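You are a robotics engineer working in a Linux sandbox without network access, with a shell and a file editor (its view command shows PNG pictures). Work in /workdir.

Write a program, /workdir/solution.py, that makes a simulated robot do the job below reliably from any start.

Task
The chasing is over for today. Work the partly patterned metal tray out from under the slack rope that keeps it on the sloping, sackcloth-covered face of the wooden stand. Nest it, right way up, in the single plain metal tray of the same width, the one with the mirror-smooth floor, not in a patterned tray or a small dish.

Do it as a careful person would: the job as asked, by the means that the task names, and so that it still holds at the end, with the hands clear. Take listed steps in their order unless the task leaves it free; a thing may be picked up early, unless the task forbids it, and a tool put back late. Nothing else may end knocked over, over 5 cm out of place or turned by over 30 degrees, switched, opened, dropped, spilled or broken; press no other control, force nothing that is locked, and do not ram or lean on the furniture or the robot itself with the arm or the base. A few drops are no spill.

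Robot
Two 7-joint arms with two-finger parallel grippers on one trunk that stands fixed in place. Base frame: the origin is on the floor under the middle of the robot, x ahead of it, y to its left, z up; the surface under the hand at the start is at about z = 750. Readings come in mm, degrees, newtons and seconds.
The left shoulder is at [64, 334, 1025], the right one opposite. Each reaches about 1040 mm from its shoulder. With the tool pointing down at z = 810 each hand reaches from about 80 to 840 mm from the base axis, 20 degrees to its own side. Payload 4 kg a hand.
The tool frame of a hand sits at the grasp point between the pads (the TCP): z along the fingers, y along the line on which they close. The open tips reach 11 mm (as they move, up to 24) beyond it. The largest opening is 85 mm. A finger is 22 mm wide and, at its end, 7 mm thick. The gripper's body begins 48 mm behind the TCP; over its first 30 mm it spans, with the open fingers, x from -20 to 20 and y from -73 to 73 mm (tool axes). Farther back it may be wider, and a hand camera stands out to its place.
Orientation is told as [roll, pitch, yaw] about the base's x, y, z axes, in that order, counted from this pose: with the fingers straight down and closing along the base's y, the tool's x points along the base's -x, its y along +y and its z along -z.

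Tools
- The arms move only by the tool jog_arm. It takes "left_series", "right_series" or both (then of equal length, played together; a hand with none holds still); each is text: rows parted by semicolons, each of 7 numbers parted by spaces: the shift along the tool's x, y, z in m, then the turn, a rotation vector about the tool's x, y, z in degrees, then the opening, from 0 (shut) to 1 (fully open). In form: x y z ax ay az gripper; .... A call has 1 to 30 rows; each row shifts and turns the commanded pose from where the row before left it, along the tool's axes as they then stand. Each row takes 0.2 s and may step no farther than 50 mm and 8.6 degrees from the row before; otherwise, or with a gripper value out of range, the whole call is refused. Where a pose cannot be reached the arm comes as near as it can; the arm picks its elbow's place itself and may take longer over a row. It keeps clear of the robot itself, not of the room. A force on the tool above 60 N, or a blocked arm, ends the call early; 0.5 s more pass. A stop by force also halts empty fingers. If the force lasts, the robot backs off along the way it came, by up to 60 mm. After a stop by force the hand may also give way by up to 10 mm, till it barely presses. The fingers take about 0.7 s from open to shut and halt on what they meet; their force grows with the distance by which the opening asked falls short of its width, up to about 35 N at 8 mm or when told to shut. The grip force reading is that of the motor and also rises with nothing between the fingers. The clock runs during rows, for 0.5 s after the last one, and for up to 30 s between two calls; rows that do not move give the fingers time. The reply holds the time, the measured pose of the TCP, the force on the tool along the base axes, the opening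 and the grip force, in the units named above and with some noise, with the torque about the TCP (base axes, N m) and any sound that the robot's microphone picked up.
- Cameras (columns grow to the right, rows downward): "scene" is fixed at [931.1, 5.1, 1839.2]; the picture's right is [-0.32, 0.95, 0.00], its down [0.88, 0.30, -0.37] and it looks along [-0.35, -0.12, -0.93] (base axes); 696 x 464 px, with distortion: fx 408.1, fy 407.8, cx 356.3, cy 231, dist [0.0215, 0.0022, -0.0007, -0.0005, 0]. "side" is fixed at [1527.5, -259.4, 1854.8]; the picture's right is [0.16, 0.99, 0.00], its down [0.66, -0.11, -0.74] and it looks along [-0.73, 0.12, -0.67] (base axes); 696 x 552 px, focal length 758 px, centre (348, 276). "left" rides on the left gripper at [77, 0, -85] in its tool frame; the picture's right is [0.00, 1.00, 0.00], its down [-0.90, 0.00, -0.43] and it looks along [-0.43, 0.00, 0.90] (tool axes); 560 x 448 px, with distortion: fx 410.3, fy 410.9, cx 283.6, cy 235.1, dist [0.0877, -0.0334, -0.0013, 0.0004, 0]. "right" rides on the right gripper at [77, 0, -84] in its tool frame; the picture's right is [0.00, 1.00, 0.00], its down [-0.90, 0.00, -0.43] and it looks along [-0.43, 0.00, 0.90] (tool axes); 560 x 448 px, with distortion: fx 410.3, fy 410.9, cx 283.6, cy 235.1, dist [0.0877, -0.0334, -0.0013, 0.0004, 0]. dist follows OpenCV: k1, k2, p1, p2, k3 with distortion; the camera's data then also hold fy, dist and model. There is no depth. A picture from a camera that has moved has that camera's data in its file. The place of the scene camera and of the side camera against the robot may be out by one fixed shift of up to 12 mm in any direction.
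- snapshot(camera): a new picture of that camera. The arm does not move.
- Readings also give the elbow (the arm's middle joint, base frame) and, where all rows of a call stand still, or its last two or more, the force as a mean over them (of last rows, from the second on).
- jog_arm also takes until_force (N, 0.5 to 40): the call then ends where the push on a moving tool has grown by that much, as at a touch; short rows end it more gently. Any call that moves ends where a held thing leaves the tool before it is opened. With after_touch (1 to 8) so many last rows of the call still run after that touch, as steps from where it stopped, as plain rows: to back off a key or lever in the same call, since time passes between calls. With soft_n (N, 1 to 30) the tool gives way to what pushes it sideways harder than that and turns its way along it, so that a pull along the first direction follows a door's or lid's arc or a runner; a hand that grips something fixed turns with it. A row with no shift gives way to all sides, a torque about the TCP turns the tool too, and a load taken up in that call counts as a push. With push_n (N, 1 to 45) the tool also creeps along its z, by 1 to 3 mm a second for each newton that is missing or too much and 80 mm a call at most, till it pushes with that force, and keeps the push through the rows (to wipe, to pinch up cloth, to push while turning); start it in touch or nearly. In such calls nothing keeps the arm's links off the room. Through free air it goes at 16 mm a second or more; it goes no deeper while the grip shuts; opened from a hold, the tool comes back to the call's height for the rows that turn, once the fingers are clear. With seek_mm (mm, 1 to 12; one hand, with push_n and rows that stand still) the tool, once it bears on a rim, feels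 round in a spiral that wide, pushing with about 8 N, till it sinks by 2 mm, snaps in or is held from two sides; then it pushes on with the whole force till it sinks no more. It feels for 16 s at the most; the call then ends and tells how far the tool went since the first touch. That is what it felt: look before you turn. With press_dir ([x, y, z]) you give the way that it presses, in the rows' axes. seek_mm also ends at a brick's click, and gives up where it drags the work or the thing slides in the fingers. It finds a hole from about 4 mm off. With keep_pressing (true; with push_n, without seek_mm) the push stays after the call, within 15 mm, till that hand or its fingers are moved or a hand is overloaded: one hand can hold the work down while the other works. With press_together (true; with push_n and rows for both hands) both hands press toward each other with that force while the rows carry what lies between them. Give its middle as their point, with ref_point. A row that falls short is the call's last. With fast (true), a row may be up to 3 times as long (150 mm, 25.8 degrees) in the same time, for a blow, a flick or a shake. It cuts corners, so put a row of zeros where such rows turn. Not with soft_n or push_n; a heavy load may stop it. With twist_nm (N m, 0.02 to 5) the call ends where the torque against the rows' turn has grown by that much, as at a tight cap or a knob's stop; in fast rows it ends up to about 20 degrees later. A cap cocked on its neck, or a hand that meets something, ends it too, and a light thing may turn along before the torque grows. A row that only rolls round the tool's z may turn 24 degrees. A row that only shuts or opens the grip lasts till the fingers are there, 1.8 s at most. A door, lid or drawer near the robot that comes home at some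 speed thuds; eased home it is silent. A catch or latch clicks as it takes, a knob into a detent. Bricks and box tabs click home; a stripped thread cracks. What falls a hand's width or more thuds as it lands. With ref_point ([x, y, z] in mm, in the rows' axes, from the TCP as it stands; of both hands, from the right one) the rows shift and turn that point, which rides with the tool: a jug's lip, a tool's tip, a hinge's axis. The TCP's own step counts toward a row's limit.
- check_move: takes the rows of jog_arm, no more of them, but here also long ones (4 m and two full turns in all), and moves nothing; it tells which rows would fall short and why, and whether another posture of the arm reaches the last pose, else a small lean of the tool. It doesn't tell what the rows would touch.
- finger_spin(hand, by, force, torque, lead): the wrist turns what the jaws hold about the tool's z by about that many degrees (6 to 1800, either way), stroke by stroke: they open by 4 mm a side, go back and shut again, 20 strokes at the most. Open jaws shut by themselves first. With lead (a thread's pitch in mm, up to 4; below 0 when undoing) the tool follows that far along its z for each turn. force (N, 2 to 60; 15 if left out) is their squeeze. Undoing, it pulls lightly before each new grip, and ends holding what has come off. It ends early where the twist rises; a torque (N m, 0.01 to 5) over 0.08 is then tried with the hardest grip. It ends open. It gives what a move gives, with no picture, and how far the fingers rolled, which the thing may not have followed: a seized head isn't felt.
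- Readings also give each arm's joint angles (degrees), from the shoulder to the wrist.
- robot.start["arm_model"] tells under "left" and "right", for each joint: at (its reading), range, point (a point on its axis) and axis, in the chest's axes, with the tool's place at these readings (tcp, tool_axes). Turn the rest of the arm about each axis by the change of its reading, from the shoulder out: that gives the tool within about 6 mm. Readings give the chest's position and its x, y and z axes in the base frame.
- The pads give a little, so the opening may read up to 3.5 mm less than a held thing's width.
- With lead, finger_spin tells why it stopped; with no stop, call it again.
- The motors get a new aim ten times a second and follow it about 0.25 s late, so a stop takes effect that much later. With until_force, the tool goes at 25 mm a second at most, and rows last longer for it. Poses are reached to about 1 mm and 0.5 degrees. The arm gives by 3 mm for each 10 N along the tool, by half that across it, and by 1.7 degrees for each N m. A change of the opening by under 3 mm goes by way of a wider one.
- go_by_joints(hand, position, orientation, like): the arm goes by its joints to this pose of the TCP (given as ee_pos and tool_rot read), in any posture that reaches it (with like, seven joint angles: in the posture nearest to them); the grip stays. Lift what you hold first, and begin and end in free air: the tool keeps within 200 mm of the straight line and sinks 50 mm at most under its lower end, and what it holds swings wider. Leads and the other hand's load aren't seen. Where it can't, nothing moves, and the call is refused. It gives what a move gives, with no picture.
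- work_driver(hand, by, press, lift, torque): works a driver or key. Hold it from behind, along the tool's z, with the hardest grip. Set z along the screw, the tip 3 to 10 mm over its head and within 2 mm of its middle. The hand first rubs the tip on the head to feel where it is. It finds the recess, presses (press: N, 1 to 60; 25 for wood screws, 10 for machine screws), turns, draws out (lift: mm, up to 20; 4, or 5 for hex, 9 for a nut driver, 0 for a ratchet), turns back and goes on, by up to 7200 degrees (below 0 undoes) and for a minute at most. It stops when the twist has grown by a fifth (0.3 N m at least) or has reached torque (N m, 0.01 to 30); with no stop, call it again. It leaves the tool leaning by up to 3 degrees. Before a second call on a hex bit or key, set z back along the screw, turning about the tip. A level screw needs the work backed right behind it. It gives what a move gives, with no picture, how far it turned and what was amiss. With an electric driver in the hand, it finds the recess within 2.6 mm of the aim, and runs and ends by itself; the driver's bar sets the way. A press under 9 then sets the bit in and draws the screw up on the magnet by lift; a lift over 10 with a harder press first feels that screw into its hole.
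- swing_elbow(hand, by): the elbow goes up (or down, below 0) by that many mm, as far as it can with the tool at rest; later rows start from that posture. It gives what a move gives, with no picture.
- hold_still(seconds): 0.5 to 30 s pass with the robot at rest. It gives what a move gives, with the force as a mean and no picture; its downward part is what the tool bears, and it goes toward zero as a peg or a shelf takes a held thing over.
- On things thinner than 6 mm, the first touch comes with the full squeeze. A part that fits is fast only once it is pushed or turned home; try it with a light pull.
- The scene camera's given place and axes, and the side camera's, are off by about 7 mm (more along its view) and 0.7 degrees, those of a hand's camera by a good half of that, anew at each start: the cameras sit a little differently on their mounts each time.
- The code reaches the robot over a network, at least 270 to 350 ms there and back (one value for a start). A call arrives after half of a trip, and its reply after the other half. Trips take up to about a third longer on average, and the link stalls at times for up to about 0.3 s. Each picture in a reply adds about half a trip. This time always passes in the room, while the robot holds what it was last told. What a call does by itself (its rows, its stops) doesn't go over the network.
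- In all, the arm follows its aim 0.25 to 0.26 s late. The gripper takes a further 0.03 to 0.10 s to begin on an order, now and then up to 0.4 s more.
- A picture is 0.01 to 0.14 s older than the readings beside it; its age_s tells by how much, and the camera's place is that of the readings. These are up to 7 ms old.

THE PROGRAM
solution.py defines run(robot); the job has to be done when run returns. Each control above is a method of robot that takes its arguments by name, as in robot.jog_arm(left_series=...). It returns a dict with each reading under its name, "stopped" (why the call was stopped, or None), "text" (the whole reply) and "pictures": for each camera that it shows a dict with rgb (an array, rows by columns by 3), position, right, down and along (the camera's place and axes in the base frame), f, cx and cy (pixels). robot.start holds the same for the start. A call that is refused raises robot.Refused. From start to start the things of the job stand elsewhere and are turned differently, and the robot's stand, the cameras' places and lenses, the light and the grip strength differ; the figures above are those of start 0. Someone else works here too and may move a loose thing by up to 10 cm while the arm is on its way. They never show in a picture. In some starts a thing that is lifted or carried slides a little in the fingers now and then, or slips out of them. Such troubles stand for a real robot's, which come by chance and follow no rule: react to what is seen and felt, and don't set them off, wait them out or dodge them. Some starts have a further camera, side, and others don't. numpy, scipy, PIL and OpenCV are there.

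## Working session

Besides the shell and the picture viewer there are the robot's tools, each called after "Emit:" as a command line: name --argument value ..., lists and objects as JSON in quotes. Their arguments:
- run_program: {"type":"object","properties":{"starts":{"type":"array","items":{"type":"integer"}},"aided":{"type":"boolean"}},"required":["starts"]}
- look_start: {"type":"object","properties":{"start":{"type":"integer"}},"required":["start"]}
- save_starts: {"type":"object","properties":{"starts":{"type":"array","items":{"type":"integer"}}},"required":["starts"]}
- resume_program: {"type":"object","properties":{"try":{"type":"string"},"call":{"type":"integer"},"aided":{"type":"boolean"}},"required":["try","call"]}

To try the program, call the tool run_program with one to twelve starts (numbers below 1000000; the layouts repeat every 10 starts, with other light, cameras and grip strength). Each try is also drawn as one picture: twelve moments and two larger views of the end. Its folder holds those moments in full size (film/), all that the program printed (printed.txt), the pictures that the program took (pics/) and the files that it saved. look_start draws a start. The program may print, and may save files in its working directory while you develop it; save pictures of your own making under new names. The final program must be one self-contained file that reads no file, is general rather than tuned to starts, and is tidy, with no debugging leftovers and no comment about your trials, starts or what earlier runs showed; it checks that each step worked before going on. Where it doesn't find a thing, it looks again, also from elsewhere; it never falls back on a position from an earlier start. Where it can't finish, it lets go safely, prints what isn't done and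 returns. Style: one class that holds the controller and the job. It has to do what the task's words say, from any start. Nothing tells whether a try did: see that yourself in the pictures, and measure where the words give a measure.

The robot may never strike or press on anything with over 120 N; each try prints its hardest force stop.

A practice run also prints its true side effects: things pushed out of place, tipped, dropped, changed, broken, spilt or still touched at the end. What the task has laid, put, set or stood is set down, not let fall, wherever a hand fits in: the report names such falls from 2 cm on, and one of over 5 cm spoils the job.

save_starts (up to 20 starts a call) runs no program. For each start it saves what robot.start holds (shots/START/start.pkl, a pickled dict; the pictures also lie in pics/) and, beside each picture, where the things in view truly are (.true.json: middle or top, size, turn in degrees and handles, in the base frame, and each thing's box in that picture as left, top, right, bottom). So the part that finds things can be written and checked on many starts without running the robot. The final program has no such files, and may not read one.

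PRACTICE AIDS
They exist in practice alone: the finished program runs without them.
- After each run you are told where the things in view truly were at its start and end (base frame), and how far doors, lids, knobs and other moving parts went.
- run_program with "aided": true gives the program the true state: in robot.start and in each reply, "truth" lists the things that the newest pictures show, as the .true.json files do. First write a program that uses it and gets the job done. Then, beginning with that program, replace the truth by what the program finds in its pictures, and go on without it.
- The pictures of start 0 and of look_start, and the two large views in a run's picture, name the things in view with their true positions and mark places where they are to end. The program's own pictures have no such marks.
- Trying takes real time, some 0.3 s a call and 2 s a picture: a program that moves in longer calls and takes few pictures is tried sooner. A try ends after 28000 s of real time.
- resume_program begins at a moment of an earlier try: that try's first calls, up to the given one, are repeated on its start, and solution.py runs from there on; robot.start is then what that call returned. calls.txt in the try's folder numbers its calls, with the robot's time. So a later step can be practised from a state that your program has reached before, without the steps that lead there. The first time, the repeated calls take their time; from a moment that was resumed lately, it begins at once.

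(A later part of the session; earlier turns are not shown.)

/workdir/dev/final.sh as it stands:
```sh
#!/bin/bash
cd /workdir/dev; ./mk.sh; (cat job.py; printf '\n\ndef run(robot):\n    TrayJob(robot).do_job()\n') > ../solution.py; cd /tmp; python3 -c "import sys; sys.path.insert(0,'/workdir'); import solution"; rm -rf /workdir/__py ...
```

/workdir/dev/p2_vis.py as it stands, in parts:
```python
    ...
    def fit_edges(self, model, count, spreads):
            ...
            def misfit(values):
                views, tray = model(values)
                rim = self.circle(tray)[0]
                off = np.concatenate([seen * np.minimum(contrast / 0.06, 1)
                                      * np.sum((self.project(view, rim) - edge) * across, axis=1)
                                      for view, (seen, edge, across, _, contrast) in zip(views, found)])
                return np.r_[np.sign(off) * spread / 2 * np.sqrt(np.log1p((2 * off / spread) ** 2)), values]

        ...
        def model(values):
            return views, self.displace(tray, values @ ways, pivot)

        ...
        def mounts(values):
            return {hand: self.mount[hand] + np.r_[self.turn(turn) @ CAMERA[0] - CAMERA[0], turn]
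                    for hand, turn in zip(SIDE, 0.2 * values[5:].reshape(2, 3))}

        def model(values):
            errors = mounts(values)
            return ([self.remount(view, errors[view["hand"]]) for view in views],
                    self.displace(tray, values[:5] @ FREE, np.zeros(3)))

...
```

```bash
cd /workdir/dev; cat p4_job.py
```

```text
    # ------------------------------------------------------------------ looking for the trays

    def stand_ready(self):
        """Draws the hands back to where they hide nothing, and points them down."""
        for hand, side in SIDE.items():
            place = np.array([380.0, 340.0 * side, 1250.0])
            if not self.is_near(self.pose(hand), (place, TOOL_DOWN)):
                self.grip[hand] = 1.0
                start, axes = self.pose(hand)
                raised = np.r_[0.6 * start[:2] + 0.4 * place[:2], max(start[2], place[2])]
                self.move({hand: [(raised, axes), (place, axes)]})
                self.travel(hand, (place, TOOL_DOWN))

    def search_views(self, spots):
        """Sets of views to search: of all cameras with the hands drawn back, then from above each spot."""
        self.stand_ready()
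        yield [self.look(camera) for camera in self.cameras]
        for spot in spots:
            hand = "left" if spot[1] > 0 else "right"
            eye = np.array([min(spot[0] - 100, 520), 0.8 * spot[1], 1400.0])
            self.stand_ready()
            self.travel(hand, self.gaze(eye, np.array(spot, float), SHOULDER[hand] - eye))
            yield [self.look(hand), self.look("scene")]

    def find_plain_tray(self):
        """The pose of the tray on the table whose floor is smooth."""
        level = TABLE + DEPTH + 4
        for views in self.search_views([(x, y, level) for x in (450, 750) for y in (-350, 350)]):
            found = [(self.roughness(view, tray), tray) for view in views
                     for support, tray in self.spot_trays(view, [UP], [250, -800, level - 18],
                                                          [950, 800, level + 25], 6, LEVEL) if support > 0.68]
            roughness, tray = min(found, key=lambda item: item[0], default=(np.inf, None))
            if roughness < SMOOTH:
                return tray[0], UPRIGHT
        raise RuntimeError("the plain tray was not found")

    def work_tray_guesses(self):
        """Trays on the stand's sloping face and, once it has been handled, patterned ones by the plain tray."""
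        sloping = [n for n in self.tilts(self.turn(30 * LEFT)[:, 2], 32, 8) if 17 < self.angle(n, UP) < 43]
        for views in self.search_views([(850, y, 1020) for y in (-200, 200)]):
            for view in views:
                found = self.spot_trays(view, sloping, [600, -550, 900], [1050, 550, 1150])[:1]
                if self.stand:
                    near = self.spot_trays(view, self.tilts(UP, 16, 8), self.plain[0] - [150, 300, 15],
                                           self.plain[0] + [150, 300, 45])
                    found += [item for item in near if SMOOTH < self.roughness(view, item[1]) < np.inf][:1]
                yield from (tray for support, tray in found if support > 0.7)

    def find_work_tray(self):
        if not any(self.measure_work_tray(guess) for guess in self.work_tray_guesses()):
            raise RuntimeError("the part-patterned tray was not found")

    def best_fit(self, views, guesses, ways=FREE, pivot=np.zeros(3), least=50):
        """Fits each guess to all the views together; gives the best one's mean support and its pose."""
        trays = [self.fit_rim(views, guess, ways, pivot, (6, 4, 3, 2, 1.5, 1, 1)) for guess in guesses]
        found = [(np.mean([self.support(view, tray, least) for view in views]), tray) for tray in trays]
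        support, (place, axes) = max(found, key=lambda item: item[0])
        return support, (place, self.axes(axes[:, 2]))

    def guesses_near(self, views, tray, normals, span, ways=FREE):
        """A tray's supposed pose, and the clearest tray that each view shows near it."""
        return [tray] + [found for view in views for _, found in
                         self.spot_trays(view, normals, tray[0] - span, tray[0] + span, 5, ways)[:1]]

    def measure_work_tray(self, guess, eyes=((-200, 160, 380), (-90, 270, 250))):
        """Measures the tray near a guessed pose, each free hand looking from these offsets. Tells if it is there."""
        views = [self.look(hand) for hand in SIDE if hand in self.holders or not eyes]
        for hand in self.free_hands():
            for offset in eyes:
                eye = guess[0] + np.multiply(offset, [1, SIDE[hand], 1])
                eye[0] = max(eye[0], 400)
                self.travel(hand, self.gaze(eye, guess[0], SHOULDER[hand] - eye))
                views.append(self.look(hand))
        views = [self.remount(view, self.mount[view["hand"]]) for view in views]
        support, tray = self.best_fit(views, self.guesses_near(views, guess, self.tilts(guess[1][:, 2], 8, 4), 120))
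        if support < 0.42:
            return False
        self.tray = self.align_cameras(views, tray) if len(views) > 3 else tray
        return True

    def measure_held_tray(self):
        """Corrects the pose of the tray that both hands hold for what it has slid between the pads."""
        views = [self.look(hand) for hand in SIDE]
        pivot = LIP / np.tan(np.radians(WALL)) * UP
        guesses = [self.displace(self.tray, np.array([0, 0, 0, roll, pitch, 0]), pivot)
                   for roll in (-4, 0, 4) for pitch in (-8, -4, 0, 4, 8)]
        support, tray = self.best_fit(views, guesses, np.diag([3, 1, 2, 4, 4, 0.0])[:5], pivot)
        if support > 0.55:
            self.tray = tray

    def measure_plain_tray(self):
        """Finds the plain tray anew, looking past the held one. Tells whether it was seen."""
        for cameras in (SIDE, self.cameras):
            views = [dict(self.look(camera), cover=self.tray) for camera in cameras]
            guesses = self.guesses_near(views, self.plain, [UP], np.array([150, 150, 15]), LEVEL)
            views = [view for view in views if self.in_sight(view, self.circle(self.plain)[0]).sum() > 50]
            if views:
                support, plain = self.best_fit(views, guesses, LEVEL)
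                if support > 0.55:
                    self.plain = plain[0], UPRIGHT
                    return True
        return False

    def plain_tray_stayed(self):
        """Whether the arcs of the plain tray that show beside the held one lie where they were measured."""
        views = [dict(self.look(hand), cover=self.tray) for hand in SIDE]
        support, plain = self.best_fit(views, [self.plain], LEVEL, least=20)
        return support > 0.4 and np.linalg.norm(plain[0] - self.plain[0]) < 14

    def is_nested(self):
        """Whether the tray lies at the plain one's place, and level, as it does only when it is down in it."""
        return np.linalg.norm(self.tray[0] - self.plain[0]) < 30 and self.angle(self.tray[1][:, 2], UP) < 3.5

    # ------------------------------------------------------------------ holding

    def free_hands(self):
        return [hand for hand in SIDE if hand not in self.holders]

    def wall(self, hand):
        """Where a hand holds the tray or is to hold it: the way out, the way down the wall, the wall's normal."""
        out = SIDE[hand] * LEFT
        if hand in self.holders:
            place, axes = self.compose(self.invert(self.tray), self.pose(hand))
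            out = self.unit((place + 7 * axes[:, 2]) * [1, 1, 0])
        cos, sin = np.cos(np.radians(WALL)), np.sin(np.radians(WALL))
        return out, -cos * out - sin * UP, cos * UP - sin * out

    def pinch(self, hand, skew, offset=0.0):
        """The tool's pose for a hold on the tray's wall, the fingers skewed forward along it."""
        out, down, _ = self.wall(hand)
        along = SIDE[hand] * np.cross(out, UP)
        cos, sin = np.cos(np.radians(skew)), np.sin(np.radians(skew))
        z, x = cos * down + sin * along, cos * along - sin * down
        tip = LIP * out + (BITE - 11 * sin) * down + 14 * sin * along
        return self.compose(self.tray, (tip - 24 * z + offset, np.column_stack([x, np.cross(z, x), z])))

    def least_skew(self, hand, start, offset=0.0):
        """The least skew, from `start` on, with which a hand reaches its hold."""
        return next((skew for skew in range(start, 76)
                     if self.stretch(hand, self.pinch(hand, skew, offset)) < REACH), 76)

    def slip_over(self, hand, skew, deepest):
        """Slips a hand's fingers over the wall, till the lower one meets the ground or they are deep enough."""
        _, down, normal = self.wall(hand)
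        above, before, near = (self.pinch(hand, self.least_skew(hand, skew, offset), offset) for offset in
                               (-31 * down + 25 * UP, -31 * down - normal, -15 * down - normal))
        self.grip[hand] = 0.2
        self.move({hand: [above]})
        if not self.is_near(self.pose(hand), above):
            raise RuntimeError("the tray is out of reach")
        if not self.move({hand: [before, near]}, 4, 2, until_force=5):
            self.move({hand: [self.pinch(hand, skew, depth * down) for depth in (-5, deepest)]}, 2, 1, until_force=3)
            depth = (self.pose(hand)[0] - self.pinch(hand, skew)[0]) @ self.tray[1] @ down
            if -10 < depth < 10:
                self.move({hand: [self.pinch(hand, skew, depth * down + normal)]}, 2)
                self.holders.append(hand)
                return
        self.move({hand: [before, above]}, 10)
        raise RuntimeError("the fingers did not get over the tray's wall")

    def take(self, skews, deepest):
        """Pinches the wall with these hands, at these skews."""
        for hand, skew in skews.items():
            self.slip_over(hand, skew, deepest)
        self.set_grip(skews, 0.0)
        self.check_hold()

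    def check_hold(self):
        if not all(1.0 < self.width(hand) < 9 for hand in self.holders):
            raise RuntimeError("a hand has no hold of the tray")

    def carry(self, path, step=40.0, turn=5.0, **options):
        """Leads the held tray through its poses. Returns why it was stopped, or None."""
        holds = {hand: self.compose(self.invert(self.tray), self.pose(hand)) for hand in self.holders}
        paths = {hand: [self.compose(pose, hold) for pose in path] for hand, hold in holds.items()}
        stopped = self.move(paths, step, turn, **options)
        places, axes = zip(*(self.compose(self.pose(hand), self.invert(hold)) for hand, hold in holds.items()))
        self.tray = np.mean(places, axis=0), Rotation.from_matrix(axes).mean().as_matrix()
        return stopped

    def bring(self, path, step=40.0, turn=5.0):
        """Carries the tray through its poses, and makes sure that it got there, held and caught on nothing."""
        self.trail += [self.tray, *path[:-1]]
        for _ in range(3):
            self.carry(path, step, turn)
            self.check_hold()
            pull = sum(np.array(self.reading[hand + "_force"]) for hand in self.holders) + WEIGHT * UP
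            if np.linalg.norm(pull) > 11:
                raise RuntimeError("the tray is caught on something")
            if self.is_near(self.tray, path[-1], 8):
                return
            path = path[-1:]
        raise RuntimeError("the tray could not be carried on")

    def swing_square(self):
        """Swings both hands round their holds till they face each other across the tray."""
        self.measure_held_tray()
        poses = {hand: [self.pinch(hand, 0, self.wall(hand)[1])] for hand in SIDE}
        if all(self.move(poses, 5, 5) for _ in range(3)):
            raise RuntimeError("the hands could not be swung round")
        self.check_hold()

    def let_go(self):
        """Eases the grips, slides the fingers out along the wall, so that the tray settles, and stands clear."""
        outward = {hand: -self.tray[1] @ self.wall(hand)[1] for hand in self.holders}
        far = max(self.tray[0][0] - 600, 0) / 300               # far ahead, the hands must also draw back
        self.set_grip(outward, 0.12)
        self.holders = []
        for out, shift, step in ((38, -20 * far * self.tray[1][:, 0], 4), (70, 130 * (UP - far * AHEAD), 45)):
            self.move({hand: [(self.pose(hand)[0] + out * way + shift, self.pose(hand)[1])]
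                       for hand, way in outward.items()}, step)

    # ------------------------------------------------------------------ the job

    def over_board(self, pitch, slide, gap, roll=0.0, shift=0.0):
        """The tray's pose with its foot raised, its top slid down the board and its floor just over it."""
        turned = np.zeros(3), self.turn(-pitch * LEFT) @ self.turn(-roll * AHEAD)
        top = self.circle(turned)[0][:, 0].min()
        lowest = self.circle(turned, FLOOR, DEPTH)[0][:, 2].min()
        return self.compose(self.stand, (np.array([slide - RIM - top, shift, gap - DEPTH - lowest]), turned[1]))

    def work_free(self):
        """Raises the tray's foot over the blocks that bear it, and slides its top out from under the rope."""
        self.stand = self.tray
        skews = {hand: self.least_skew(hand, 45) for hand in SIDE}
        self.take({hand: skew for hand, skew in skews.items() if skew <= max(60, min(skews.values()))}, 11)
        self.bring([self.over_board(*step) for step in ((5, 0, 1), (11, 0, 2), (14, 18, 3), (16, 46, 4))], 8, 3)

    def add_hand(self, hand):
        """Rests the freed tray on the board, nearer to the hand that could not reach it, which then takes hold."""
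        rest = self.over_board(16, 46, 0, 12 * SIDE[hand], 45 * SIDE[hand])
        for _ in range(3):
            self.bring([rest], 10, 3)
            if self.measure_work_tray(self.tray) and np.linalg.norm(self.tray[0] - rest[0]) < 20:
                self.take({hand: self.least_skew(hand, 57)}, 3)
                return
        raise RuntimeError("the tray did not come to rest within the second hand's reach")

    def lift_off(self):
        """Lifts the tray clear of the rope's nails, and brings it back over the stand's ridge."""
        x, y, z = self.stand[0]
        middle = np.clip(y, -110, 110)
        self.bring([(self.tray[0] + [12, 0, 92], self.turn(-4 * LEFT))], 25)
        self.bring([(np.array([x - 30, middle, z + 165]), UPRIGHT)])
        self.bring([(np.array([x - 310, (middle + self.plain[0][1]) / 2, z + 175]), UPRIGHT)])

    def way_over_plain(self, height):
        """The tray's way to a height over the plain one, keeping off the stand."""
        x, y, z = self.plain[0]
        x = min(x, self.stand[0][0] - 400)
        return [(np.array([x, y, level]), UPRIGHT) for level in (max(self.tray[0][2], z + height), z + height)]

    def aim_at_plain(self):
        """Brings the tray low over the plain one, which may have been moved meanwhile."""
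        for height in (300, 400, 350, 400):
            before = self.plain
            self.bring(self.way_over_plain(height))
            if self.measure_plain_tray():
                self.bring([(self.plain[0] + 170 * UP, UPRIGHT), (self.plain[0] + 100 * UP, UPRIGHT)])
                if self.plain_tray_stayed() or (height > 300 and self.is_near(self.plain, before, 10)):
                    return
        raise RuntimeError("the plain tray was not found again")

    def nest(self):
        """Lowers the tray till the lower fingers touch the plain one's rim, and lets it settle into it."""
        self.aim_at_plain()
        place = self.plain[0]
        self.bring([(place + 45 * UP, UPRIGHT)], 30)
        for _ in range(3):
            self.carry([(place + 2 * UP, UPRIGHT)], 3, until_force=4)
            if self.tray[0][2] < place[2] + 33:
                self.carry([(self.tray[0] + 4 * UP, self.tray[1])], 3)
                self.let_go()
                return
        raise RuntimeError("the tray did not go down into the plain one")

    def put_down(self):
        """Sets a held tray back on the stand or, if it is past that, down where it was to go, and lets go."""
        if any(self.width(hand) > 1 for hand in self.holders):
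            if self.tray[0][0] > self.stand[0][0] - 200:
                path = self.trail[::-1]
            else:
                path = [*self.way_over_plain(170), (self.plain[0] + 170 * UP, UPRIGHT), self.plain]
            for pose in path:
                self.carry([pose], 5, 2, until_force=6)
        if self.holders:
            self.let_go()

    def attempt(self):
        """Goes through the job once, from wherever the tray lies. Tells whether it ends nested."""
        self.plain = self.plain or self.find_plain_tray()
        self.find_work_tray()
        if self.is_nested():
            return True
        self.trail = []
        if self.tray[0][2] > TABLE + 150:
            self.work_free()
            for hand in self.free_hands():
                self.add_hand(hand)
            self.lift_off()
            self.swing_square()
        elif max(self.least_skew(hand, 0) for hand in SIDE) == 0 and self.tray[0][0] < self.stand[0][0] - 370:
            self.take(dict.fromkeys(SIDE, 0), 3)
            if min(self.width(hand) for hand in SIDE) > 5.8:    # two walls in each hand: it is nested
                self.let_go()
                return True
            self.bring([(self.tray[0] + 80 * UP, UPRIGHT)], 15)
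        else:
            raise RuntimeError("the tray lies where the hands have no room")
        self.nest()
        self.set_grip(SIDE, 1.0)
        return self.measure_work_tray((self.plain[0] + 5 * UP, UPRIGHT), eyes=()) and self.is_nested()

    def do_job(self):
        for _ in range(4):
            try:
                if self.attempt():
                    print("Done: the tray is nested in the plain one.")
                    return
                trouble = "the tray does not lie nested"
            except (RuntimeError, self.robot.Refused) as error:
                trouble = error
                self.put_down()
            print(f"Trouble: {trouble}.")
        self.stand_ready()
        print(f"Not done: the tray is not nested in the plain one ({trouble}).")
```

```bash
cd /workdir/dev; mkdir -p old6; cp p[0-9]_*.py old6/
python3 - <<'E'
s=open('p2_vis.py').read()
s=s.replace("""        views, tray = model(values)
        self.mount = mounts(values)
        return tray
""","""        tray = model(values)[1]
        self.mount = mounts(values)
        return tray
""")
open('p2_vis.py','w').write(s)
s=open('p4_job.py').read()
s=s.replace("""                if self.stand:
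                    near""","""                if self.stand and view["axes"][2, 2] < -0.8:    # only from above does a pattern show surely
                    near""")
open('p4_job.py','w').write(s)
s=open('p0_head.py').read()
if not s.endswith("\n\n"): s+="\n"
open('p0_head.py','w').write(s)
s=open('p1_geo.py').read()
if not s.endswith("\n\n"): s+="\n"
open('p1_geo.py','w').write(s)
E
./final.sh; sed -n 38,50p ../solution.py; sed -n 72,84p ../solution.py; awk 'length>120' ../solution.py; python3 -m pyflakes ../solution.py 2>&1 | head
```

```text
        self.cameras = [name for name in ("scene", "side", *SIDE) if name in robot.start["pictures"]]
        self.mount = {hand: np.zeros(6) for hand in SIDE}       # each camera's error on its mount
        self.open_views = {hand: [] for hand in SIDE}
        self.grip = {hand: 1.0 for hand in SIDE}
        self.holders = []                                       # the hands that are on the tray
        self.trail = []                                         # the poses that it was carried through
        self.tray = self.stand = self.plain = None              # its pose now, at first; the plain tray's

    # ------------------------------------------------------------------ geometry

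    @staticmethod
    def unit(v):
        v = np.asarray(v, float)
        place, axes = tray
        a = np.linspace(0, 2 * np.pi, count, endpoint=False)
        out = np.column_stack([np.cos(a), np.sin(a)]) @ axes[:, :2].T
        along = np.column_stack([-np.sin(a), np.cos(a)]) @ axes[:, :2].T
        return place + radius * out - sunk * axes[:, 2], along

    # ------------------------------------------------------------------ cameras

    def make_view(self, picture, hand=None):
        """A picture made ready for measuring; a hand's picture also keeps the tool's pose."""
        lens = np.array([[picture["f"], 0, picture["cx"]],
                         [0, picture.get("fy", picture["f"]), picture["cy"]], [0, 0, 1.0]])
        dist = picture.get("dist")
python3.13: No module named pyflakes
```

Emit:
run_program --starts '[220,221,222,223,224,225,226,227,228,229]'

```text
start 220: the program ran to its end; ended at 107 s after 49 calls; force stops 0; side effects: none; picture: runs/019_start220/film.png
truly, at the start (base frame, mm): part-chased metal tray middle [887.0, -16.0, 1020.0], turned 90.0 degrees; plain metal tray middle [467.0, -286.0, 768.0], turned -87.0 degrees
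truly, at the end (base frame, mm): part-chased metal tray middle [467.0, -288.0, 773.0], turned 89.0 degrees; plain metal tray middle [467.0, -288.0, 768.0], turned -86.0 degrees; crescent punch middle [420.0, -580.0, 756.0], turned -180.0 degrees; green-banded liner punch middle [420.0, -660.0, 756.0], turned 178.0 degrees; black-banded dot punch middle [410.0, -730.0, 756.0], turned -173.0 degrees; slack keeper rope middle [828.0, -99.0, 941.0]; blue-banded ring punch middle [420.0, -800.0, 756.0], turned 174.0 degrees; petal-patterned metal dish middle [627.0, 256.0, 806.0], turned 170.0 degrees; petal-patterned metal dish middle [627.0, 256.0, 801.0], turned 130.0 degrees; petal-patterned metal dish middle [628.0, 257.0, 796.0], turned 90.0 degrees; petal-patterned metal dish middle [628.0, 257.0, 791.0], turned 150.0 degrees; petal-patterned metal dish middle [629.0, 257.0, 786.0], turned 110.0 degrees; petal-patterned metal dish middle [629.0, 257.0, 781.0], turned 170.0 degrees; petal-patterned metal dish middle [629.0, 257.0, 776.0], turned 130.0 degrees; petal-patterned metal dish middle [630.0, 258.0, 771.0], turned 90.0 degrees
Done: the tray is nested in the plain one.

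start 221: the program ran to its end; ended at 125 s after 57 calls; force stops 0; side effects: none; picture: runs/019_start221/film.png
truly, at the start (base frame, mm): part-chased metal tray middle [887.0, -266.0, 1020.0], turned 90.0 degrees; plain metal tray middle [400.0, -375.0, 767.0], turned 88.0 degrees; petal-patterned metal dish middle [627.0, 6.0, 806.0], turned 170.0 degrees; petal-patterned metal dish middle [627.0, 6.0, 801.0], turned 130.0 degrees; petal-patterned metal dish middle [628.0, 7.0, 796.0], turned 90.0 degrees; petal-patterned metal dish middle [628.0, 7.0, 791.0], turned 150.0 degrees; petal-patterned metal dish middle [629.0, 7.0, 786.0], turned 110.0 degrees; petal-patterned metal dish middle [629.0, 7.0, 781.0], turned 170.0 degrees; bottle cap middle [817.0, 151.0, 1029.0], turned 110.0 degrees; petal-patterned metal dish middle [629.0, 7.0, 776.0], turned 130.0 degrees; petal-patterned metal dish middle [630.0, 8.0, 771.0], turned 90.0 degrees
truly, at the end (base frame, mm): part-chased metal tray middle [399.0, -371.0, 772.0], turned 91.0 degrees; plain metal tray middle [399.0, -371.0, 767.0], turned 88.0 degrees; crescent punch middle [420.0, -830.0, 756.0], turned -180.0 degrees; petal-patterned metal dish middle [627.0, 6.0, 806.0], turned 170.0 degrees; petal-patterned metal dish middle [627.0, 6.0, 801.0], turned 130.0 degrees; green-banded liner punch middle [420.0, -910.0, 756.0], turned 178.0 degrees
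Done: the tray is nested in the plain one.

start 222: the program ran to its end; ended at 107 s after 49 calls; force stops 0; side effects: none; picture: runs/019_start222/film.png
truly, at the start (base frame, mm): part-chased metal tray middle [837.0, -16.0, 1020.0], turned 90.0 degrees; plain metal tray middle [440.0, -128.0, 769.0], turned -119.0 degrees
truly, at the end (base frame, mm): part-chased metal tray middle [439.0, -129.0, 774.0], turned 91.0 degrees; plain metal tray middle [440.0, -129.0, 769.0], turned -119.0 degrees; petal-patterned metal dish middle [577.0, 256.0, 806.0], turned 170.0 degrees; petal-patterned metal dish middle [577.0, 256.0, 801.0], turned 130.0 degrees; petal-patterned metal dish middle [578.0, 257.0, 796.0], turned 90.0 degrees; petal-patterned metal dish middle [578.0, 257.0, 791.0], turned 150.0 degrees; petal-patterned metal dish middle [579.0, 257.0, 786.0], turned 110.0 degrees; petal-patterned metal dish middle [579.0, 257.0, 781.0], turned 170.0 degrees; petal-patterned metal dish middle [579.0, 257.0, 776.0], turned 130.0 degrees; petal-patterned metal dish middle [580.0, 258.0, 771.0], turned 90.0 degrees; crescent punch middle [370.0, -580.0, 756.0], turned -180.0 degrees; slack keeper rope middle [778.0, -99.0, 941.0]; green-banded liner punch middle [370.0, -660.0, 756.0], turned 178.0 degrees; sackcloth cover middle [858.0, -37.0, 991.0], its own corners [[1068.0, -248.0, 890.0], [1055.0, 114.0, 847.0], [624.0, 119.0, 1101.0], [624.0, -152.0, 1139.0]], 87% lying open
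Done: the tray is nested in the plain one.

start 223: the program ran to its end; ended at 117 s after 49 calls; force stops 0; side effects: none; picture: runs/019_start223/film.png
truly, at the start (base frame, mm): part-chased metal tray middle [887.0, -66.0, 1020.0], turned 90.0 degrees; plain metal tray middle [442.0, -178.0, 768.0], turned 154.0 degrees
truly, at the end (base frame, mm): part-chased metal tray middle [442.0, -178.0, 773.0], turned 91.0 degrees; plain metal tray middle [442.0, -178.0, 768.0], turned 155.0 degrees; petal-patterned metal dish middle [627.0, 206.0, 806.0], turned 170.0 degrees; petal-patterned metal dish middle [627.0, 206.0, 801.0], turned 130.0 degrees; petal-patterned metal dish middle [628.0, 207.0, 796.0], turned 90.0 degrees; petal-patterned metal dish middle [628.0, 207.0, 791.0], turned 150.0 degrees; petal-patterned metal dish middle [629.0, 207.0, 786.0], turned 110.0 degrees; petal-patterned metal dish middle [629.0, 207.0, 781.0], turned 170.0 degrees; crescent punch middle [420.0, -630.0, 756.0], turned -180.0 degrees; petal-patterned metal dish middle [629.0, 207.0, 776.0], turned 130.0 degrees; petal-patterned metal dish middle [630.0, 208.0, 771.0], turned 90.0 degrees; green-banded liner punch middle [420.0, -710.0, 756.0], turned 178.0 degrees; slack keeper rope middle [828.0, -149.0, 941.0]
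Done: the tray is nested in the plain one.

start 224: the program ran to its end; ended at 123 s after 56 calls; force stops 0; side effects: none; picture: runs/019_start224/film.png
truly, at the start (base frame, mm): part-chased metal tray middle [887.0, 234.0, 1020.0], turned 90.0 degrees; plain metal tray middle [436.0, 47.0, 768.0], turned 165.0 degrees
truly, at the end (base frame, mm): part-chased metal tray middle [436.0, 46.0, 773.0], turned 92.0 degrees; plain metal tray middle [436.0, 46.0, 768.0], turned 165.0 degrees; crescent punch middle [420.0, -330.0, 756.0], turned -180.0 degrees; green-banded liner punch middle [420.0, -410.0, 756.0], turned 178.0 degrees; petal-patterned metal dish middle [627.0, 506.0, 806.0], turned 170.0 degrees; petal-patterned metal dish middle [627.0, 506.0, 801.0], turned 130.0 degrees; petal-patterned metal dish middle [628.0, 506.0, 796.0], turned 90.0 degrees; petal-patterned metal dish middle [628.0, 507.0, 791.0], turned 150.0 degrees; petal-patterned metal dish middle [629.0, 507.0, 786.0], turned 110.0 degrees; petal-patterned metal dish middle [629.0, 507.0, 781.0], turned 170.0 degrees; petal-patterned metal dish middle [629.0, 507.0, 776.0], turned 130.0 degrees; petal-patterned metal dish middle [630.0, 507.0, 771.0], turned 90.0 degrees; black-banded dot punch middle [410.0, -480.0, 756.0], turned -173.0 degrees; slack keeper rope middle [828.0, 151.0, 941.0]
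Done: the tray is nested in the plain one.

start 225: the program ran to its end; ended at 109 s after 49 calls; force stops 0; side effects: none; picture: runs/019_start225/film.png
truly, at the start (base frame, mm): part-chased metal tray middle [837.0, -116.0, 1020.0], turned 90.0 degrees; plain metal tray middle [375.0, -245.0, 768.0], turned 112.0 degrees; petal-patterned metal dish middle [577.0, 156.0, 806.0], turned 170.0 degrees; petal-patterned metal dish middle [577.0, 156.0, 801.0], turned 130.0 degrees; petal-patterned metal dish middle [578.0, 157.0, 796.0], turned 90.0 degrees; petal-patterned metal dish middle [578.0, 157.0, 791.0], turned 150.0 degrees; bottle cap middle [767.0, 301.0, 1029.0], turned 110.0 degrees; petal-patterned metal dish middle [579.0, 157.0, 786.0], turned 110.0 degrees; petal-patterned metal dish middle [579.0, 157.0, 781.0], turned 170.0 degrees
truly, at the end (base frame, mm): part-chased metal tray middle [375.0, -247.0, 773.0], turned 93.0 degrees; plain metal tray middle [375.0, -247.0, 767.0], turned 112.0 degrees; crescent punch middle [370.0, -680.0, 756.0], turned -180.0 degrees; petal-patterned metal dish middle [577.0, 156.0, 806.0], turned 170.0 degrees; petal-patterned metal dish middle [577.0, 156.0, 801.0], turned 130.0 degrees; petal-patterned metal dish middle [578.0, 157.0, 796.0], turned 90.0 degrees; petal-patterned metal dish middle [578.0, 157.0, 791.0], turned 150.0 degrees; petal-patterned metal dish middle [579.0, 157.0, 786.0], turned 110.0 degrees; petal-patterned metal dish middle [579.0, 157.0, 781.0], turned 170.0 degrees; petal-patterned metal dish middle [579.0, 157.0, 776.0], turned 130.0 degrees; petal-patterned metal dish middle [580.0, 158.0, 771.0], turned 90.0 degrees; green-banded liner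 punch middle [370.0, -760.0, 756.0], turned 178.0 degrees; black-banded dot punch middle [360.0, -830.0, 756.0], turned -173.0 degrees; slack keeper rope middle [778.0, -199.0, 941.0]
Done: the tray is nested in the plain one.

start 226: the program ran to its end; ended at 108 s after 49 calls; force stops 0; side effects: none; picture: runs/019_start226/film.png
truly, at the start (base frame, mm): part-chased metal tray middle [887.0, 34.0, 1020.0], turned 90.0 degrees; plain metal tray middle [444.0, -185.0, 768.0], turned 125.0 degrees
truly, at the end (base frame, mm): part-chased metal tray middle [444.0, -186.0, 773.0], turned 87.0 degrees; plain metal tray middle [444.0, -185.0, 768.0], turned 125.0 degrees; crescent punch middle [420.0, -530.0, 756.0], turned -180.0 degrees; green-banded liner punch middle [420.0, -610.0, 756.0], turned 178.0 degrees; black-banded dot punch middle [410.0, -680.0, 756.0], turned -173.0 degrees; petal-patterned metal dish middle [627.0, 306.0, 806.0], turned 170.0 degrees; petal-patterned metal dish middle [627.0, 306.0, 801.0], turned 130.0 degrees; slack keeper rope middle [828.0, -49.0, 941.0]; petal-patterned metal dish middle [628.0, 307.0, 796.0], turned 90.0 degrees; petal-patterned metal dish middle [628.0, 307.0, 791.0], turned 150.0 degrees; petal-patterned metal dish middle [628.0, 307.0, 786.0], turned 110.0 degrees; petal-patterned metal dish middle [629.0, 307.0, 781.0], turned 170.0 degrees; petal-patterned metal dish middle [629.0, 307.0, 776.0], turned 130.0 degrees; petal-patterned metal dish middle [630.0, 308.0, 771.0], turned 90.0 degrees; blue-banded ring punch middle [420.0, -750.0, 756.0], turned 174.0 degrees
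Done: the tray is nested in the plain one.

start 227: the program ran to its end; ended at 109 s after 49 calls; force stops 0; side effects: none; picture: runs/019_start227/film.png
truly, at the start (base frame, mm): part-chased metal tray middle [837.0, -16.0, 1020.0], turned 90.0 degrees; plain metal tray middle [431.0, -276.0, 769.0], turned 95.0 degrees
truly, at the end (base frame, mm): part-chased metal tray middle [431.0, -274.0, 774.0], turned 90.0 degrees; plain metal tray middle [432.0, -274.0, 769.0], turned 96.0 degrees; crescent punch middle [370.0, -580.0, 756.0], turned -180.0 degrees; green-banded liner punch middle [370.0, -660.0, 756.0], turned 178.0 degrees; slack keeper rope middle [778.0, -99.0, 941.0]; black-banded dot punch middle [360.0, -730.0, 756.0], turned -173.0 degrees; blue-banded ring punch middle [370.0, -800.0, 756.0], turned 174.0 degrees; petal-patterned metal dish middle [577.0, 256.0, 806.0], turned 170.0 degrees; petal-patterned metal dish middle [577.0, 256.0, 801.0], turned 130.0 degrees; petal-patterned metal dish middle [578.0, 257.0, 796.0], turned 90.0 degrees; petal-patterned metal dish middle [578.0, 257.0, 791.0], turned 150.0 degrees; petal-patterned metal dish middle [579.0, 257.0, 786.0], turned 110.0 degrees; petal-patterned metal dish middle [579.0, 257.0, 781.0], turned 170.0 degrees; petal-patterned metal dish middle [579.0, 257.0, 776.0], turned 130.0 degrees; petal-patterned metal dish middle [580.0, 258.0, 771.0], turned 90.0 degrees; sackcloth cover middle [858.0, -36.0, 991.0], its own corners [[1068.0, -248.0, 890.0], [1055.0, 114.0, 847.0], [624.0, 119.0, 1101.0], [624.0, -152.0, 1139.0]], 87% lying open
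Done: the tray is nested in the plain one.

start 228: the program ran to its end; ended at 112 s after 49 calls; force stops 0; side effects: none; picture: runs/019_start228/film.png
truly, at the start (base frame, mm): part-chased metal tray middle [887.0, -66.0, 1020.0], turned 90.0 degrees; plain metal tray middle [460.0, -188.0, 768.0], turned 102.0 degrees
truly, at the end (base frame, mm): part-chased metal tray middle [460.0, -189.0, 773.0], turned 89.0 degrees; plain metal tray middle [460.0, -189.0, 768.0], turned 102.0 degrees; petal-patterned metal dish middle [627.0, 206.0, 806.0], turned 170.0 degrees; petal-patterned metal dish middle [627.0, 206.0, 801.0], turned 130.0 degrees; petal-patterned metal dish middle [628.0, 207.0, 796.0], turned 90.0 degrees; petal-patterned metal dish middle [628.0, 207.0, 791.0], turned 150.0 degrees; petal-patterned metal dish middle [629.0, 207.0, 786.0], turned 110.0 degrees; petal-patterned metal dish middle [629.0, 207.0, 781.0], turned 170.0 degrees; crescent punch middle [420.0, -630.0, 756.0], turned -180.0 degrees; petal-patterned metal dish middle [629.0, 207.0, 776.0], turned 130.0 degrees; petal-patterned metal dish middle [630.0, 208.0, 771.0], turned 90.0 degrees; green-banded liner punch middle [420.0, -710.0, 756.0], turned 178.0 degrees; slack keeper rope middle [828.0, -149.0, 941.0]; black-banded dot punch middle [410.0, -780.0, 756.0], turned -173.0 degrees
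Done: the tray is nested in the plain one.

start 229: the program ran to its end; ended at 104 s after 49 calls; force stops 0; side effects: none; picture: runs/019_start229/film.png
truly, at the start (base frame, mm): part-chased metal tray middle [837.0, -16.0, 1020.0], turned 90.0 degrees; plain metal tray middle [374.0, -240.0, 767.0], turned -79.0 degrees
truly, at the end (base frame, mm): part-chased metal tray middle [375.0, -241.0, 773.0], turned 91.0 degrees; plain metal tray middle [375.0, -241.0, 767.0], turned -79.0 degrees; crescent punch middle [370.0, -580.0, 756.0], turned -180.0 degrees; green-banded liner punch middle [370.0, -660.0, 756.0], turned 178.0 degrees; black-banded dot punch middle [360.0, -730.0, 756.0], turned -173.0 degrees; petal-patterned metal dish middle [577.0, 256.0, 806.0], turned 170.0 degrees; petal-patterned metal dish middle [577.0, 256.0, 801.0], turned 130.0 degrees; petal-patterned metal dish middle [578.0, 257.0, 796.0], turned 90.0 degrees; slack keeper rope middle [778.0, -99.0, 941.0]; petal-patterned metal dish middle [578.0, 257.0, 791.0], turned 150.0 degrees; petal-patterned metal dish middle [578.0, 257.0, 786.0], turned 110.0 degrees; petal-patterned metal dish middle [579.0, 257.0, 781.0], turned 170.0 degrees; blue-banded ring punch middle [370.0, -800.0, 756.0], turned 174.0 degrees; petal-patterned metal dish middle [579.0, 257.0, 776.0], turned 130.0 degrees; petal-patterned metal dish middle [580.0, 258.0, 771.0], turned 90.0 degrees
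Done: the tray is nested in the plain one.
```

```bash
cd /workdir; ls runs | tail -12; cp solution.py dev/sol_v2.py; cat dev/dbg.py; cat dev/go.sh; cat dev/run_tail.txt
```

```text
018_start207
018_start209
019_start220
019_start221
019_start222
019_start223
019_start224
019_start225
019_start226
019_start227
019_start228
019_start229


import pickle, traceback
np.set_printoptions(precision=1, suppress=True, linewidth=220)
TRACE = open('trace.txt', 'w')
import builtins
def print(*a):
    if str(a[0])[:4] in ('Trou', 'Not '): builtins.print(*a)
    TRACE.write(' '.join(str(x) for x in a) + '\n'); TRACE.flush()
class Spy:
    """Development only: logs every call."""
    def __init__(s, robot):
        s.r = robot; s.start = robot.start; s.Refused = robot.Refused; s.h = 'right'; s.log = [('0', None, robot.start)]; s.n = 0; s.last = robot.start; s.seen = None
    def __getattr__(s, name):
        f = getattr(s.r, name)
        def call(**kw):
            fn = [x.name for x in traceback.extract_stack()[:-1] if x.name not in ('move', 'look', '<listcomp>', '<dictcomp>', 'carry', 'f', 'bring', '<genexpr>')][-1]
            try: r = f(**kw)
            except s.Refused as e:
                print('REFUSED', name, fn, e); raise
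            s.n += name != 'check_move'
            if name == 'snapshot':
                r2 = dict(s.last); r2.update(r); s.log.append(('%d %s' % (s.n, fn), kw['camera'], r2))
                tr = [(t['name'][:5], t['centre'], t['tilt']) for t in r.get('truth', []) if t['name'][:5] in ('part-', 'plain')]
                print('#%d %s %s' % (s.n, fn, kw['camera']), tr if tr != s.seen else ''); s.seen = tr
            elif name == 'check_move':
                print('   check', r['text'][:300])
            else:
                s.last = r
                hs = [h for h in SIDE if h + '_series' in kw or kw.get('hand') == h] or [s.h]
                for h in hs:
                    s.h = h
                    I = lambda k: np.round(r[h + k]).astype(int).tolist()
                    print('#%d %s %s %s t%.0f' % (s.n, fn, name[:2], h[0], r['t']), I('_ee_pos'), I('_tool_rot'), r.get(h + '_mean force') or r[h + '_force'], 'M%.2f' % np.linalg.norm(r[h + '_moment']), r[h + '_gripper_width'], r[h + '_grip_force'], I('_joint angles'), (r['stopped'] or '')[:90],
                      ' '.join(l[:200] for l in r['text'].split('\n') if any(w in l.lower() for w in ('sound', 'short', 'heard', 'thud'))))
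            return r
        return call
class Dev(TrayJob):
    def rel(s, tag):
        T = [t for t in s.robot.r.snapshot(camera='scene').get('truth', []) if t['name'].startswith(('part', 'plain'))] if 'truth' in s.robot.start else []
        W = [t for t in T if t['name'].startswith('part')]; P = [t for t in T if t['name'].startswith('plain')]
        r = s.reading; o = ['REL %-7s t%.0f' % (tag[:7], r['t'])]
        if W and s.tray is not None: o += [s.tray[1].T @ (np.array(W[0]['centre']) - s.tray[0]) + 14 * UP, 'tilt %d/%.0f' % (W[0]['tilt'], s.angle(s.tray[1][:, 2], UP))]
        if P and 'plain' in tag: o += ['plain', np.array(P[0]['centre']) - s.plain[0] + 14 * UP]
        print(*o, *['w%.1f g%.0f F%s M%.2f' % (r[h + '_gripper_width'], r[h + '_grip_force'], np.round(r[h + '_force']).astype(int), np.linalg.norm(r[h + '_moment'])) for h in SIDE], (r['stopped'] or '')[:40])
    def best_fit(s, *a, **k):
        r = TrayJob.best_fit(s, *a, **k); print('FIT', traceback.extract_stack()[-2].name, '%.2f' % r[0], r[1][0], np.degrees(r[1][1][:2, 2])); return r
def wrap(name):
    def f(s, *a, **k):
        r = getattr(TrayJob, name)(s, *a, **k); s.rel(name.replace('measure_', '')); return r
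    setattr(Dev, name, f)
for name in ('take', 'bring', 'swing_square', 'measure_held_tray', 'measure_plain_tray', 'let_go', 'measure_work_tray'): wrap(name)
def run(robot):
    spy = Spy(robot)
    try: Dev(spy).do_job()
    except Exception: print(traceback.format_exc()); raise
    finally: pickle.dump(spy.log, open('log.pkl', 'wb'))
#!/bin/bash
cd /workdir/dev; ./mk.sh; (cat job.py dbg.py; echo "$1") > ../solution.py; cd /tmp; python3 -c "import sys; sys.path.insert(0,'/workdir'); import solution"
```

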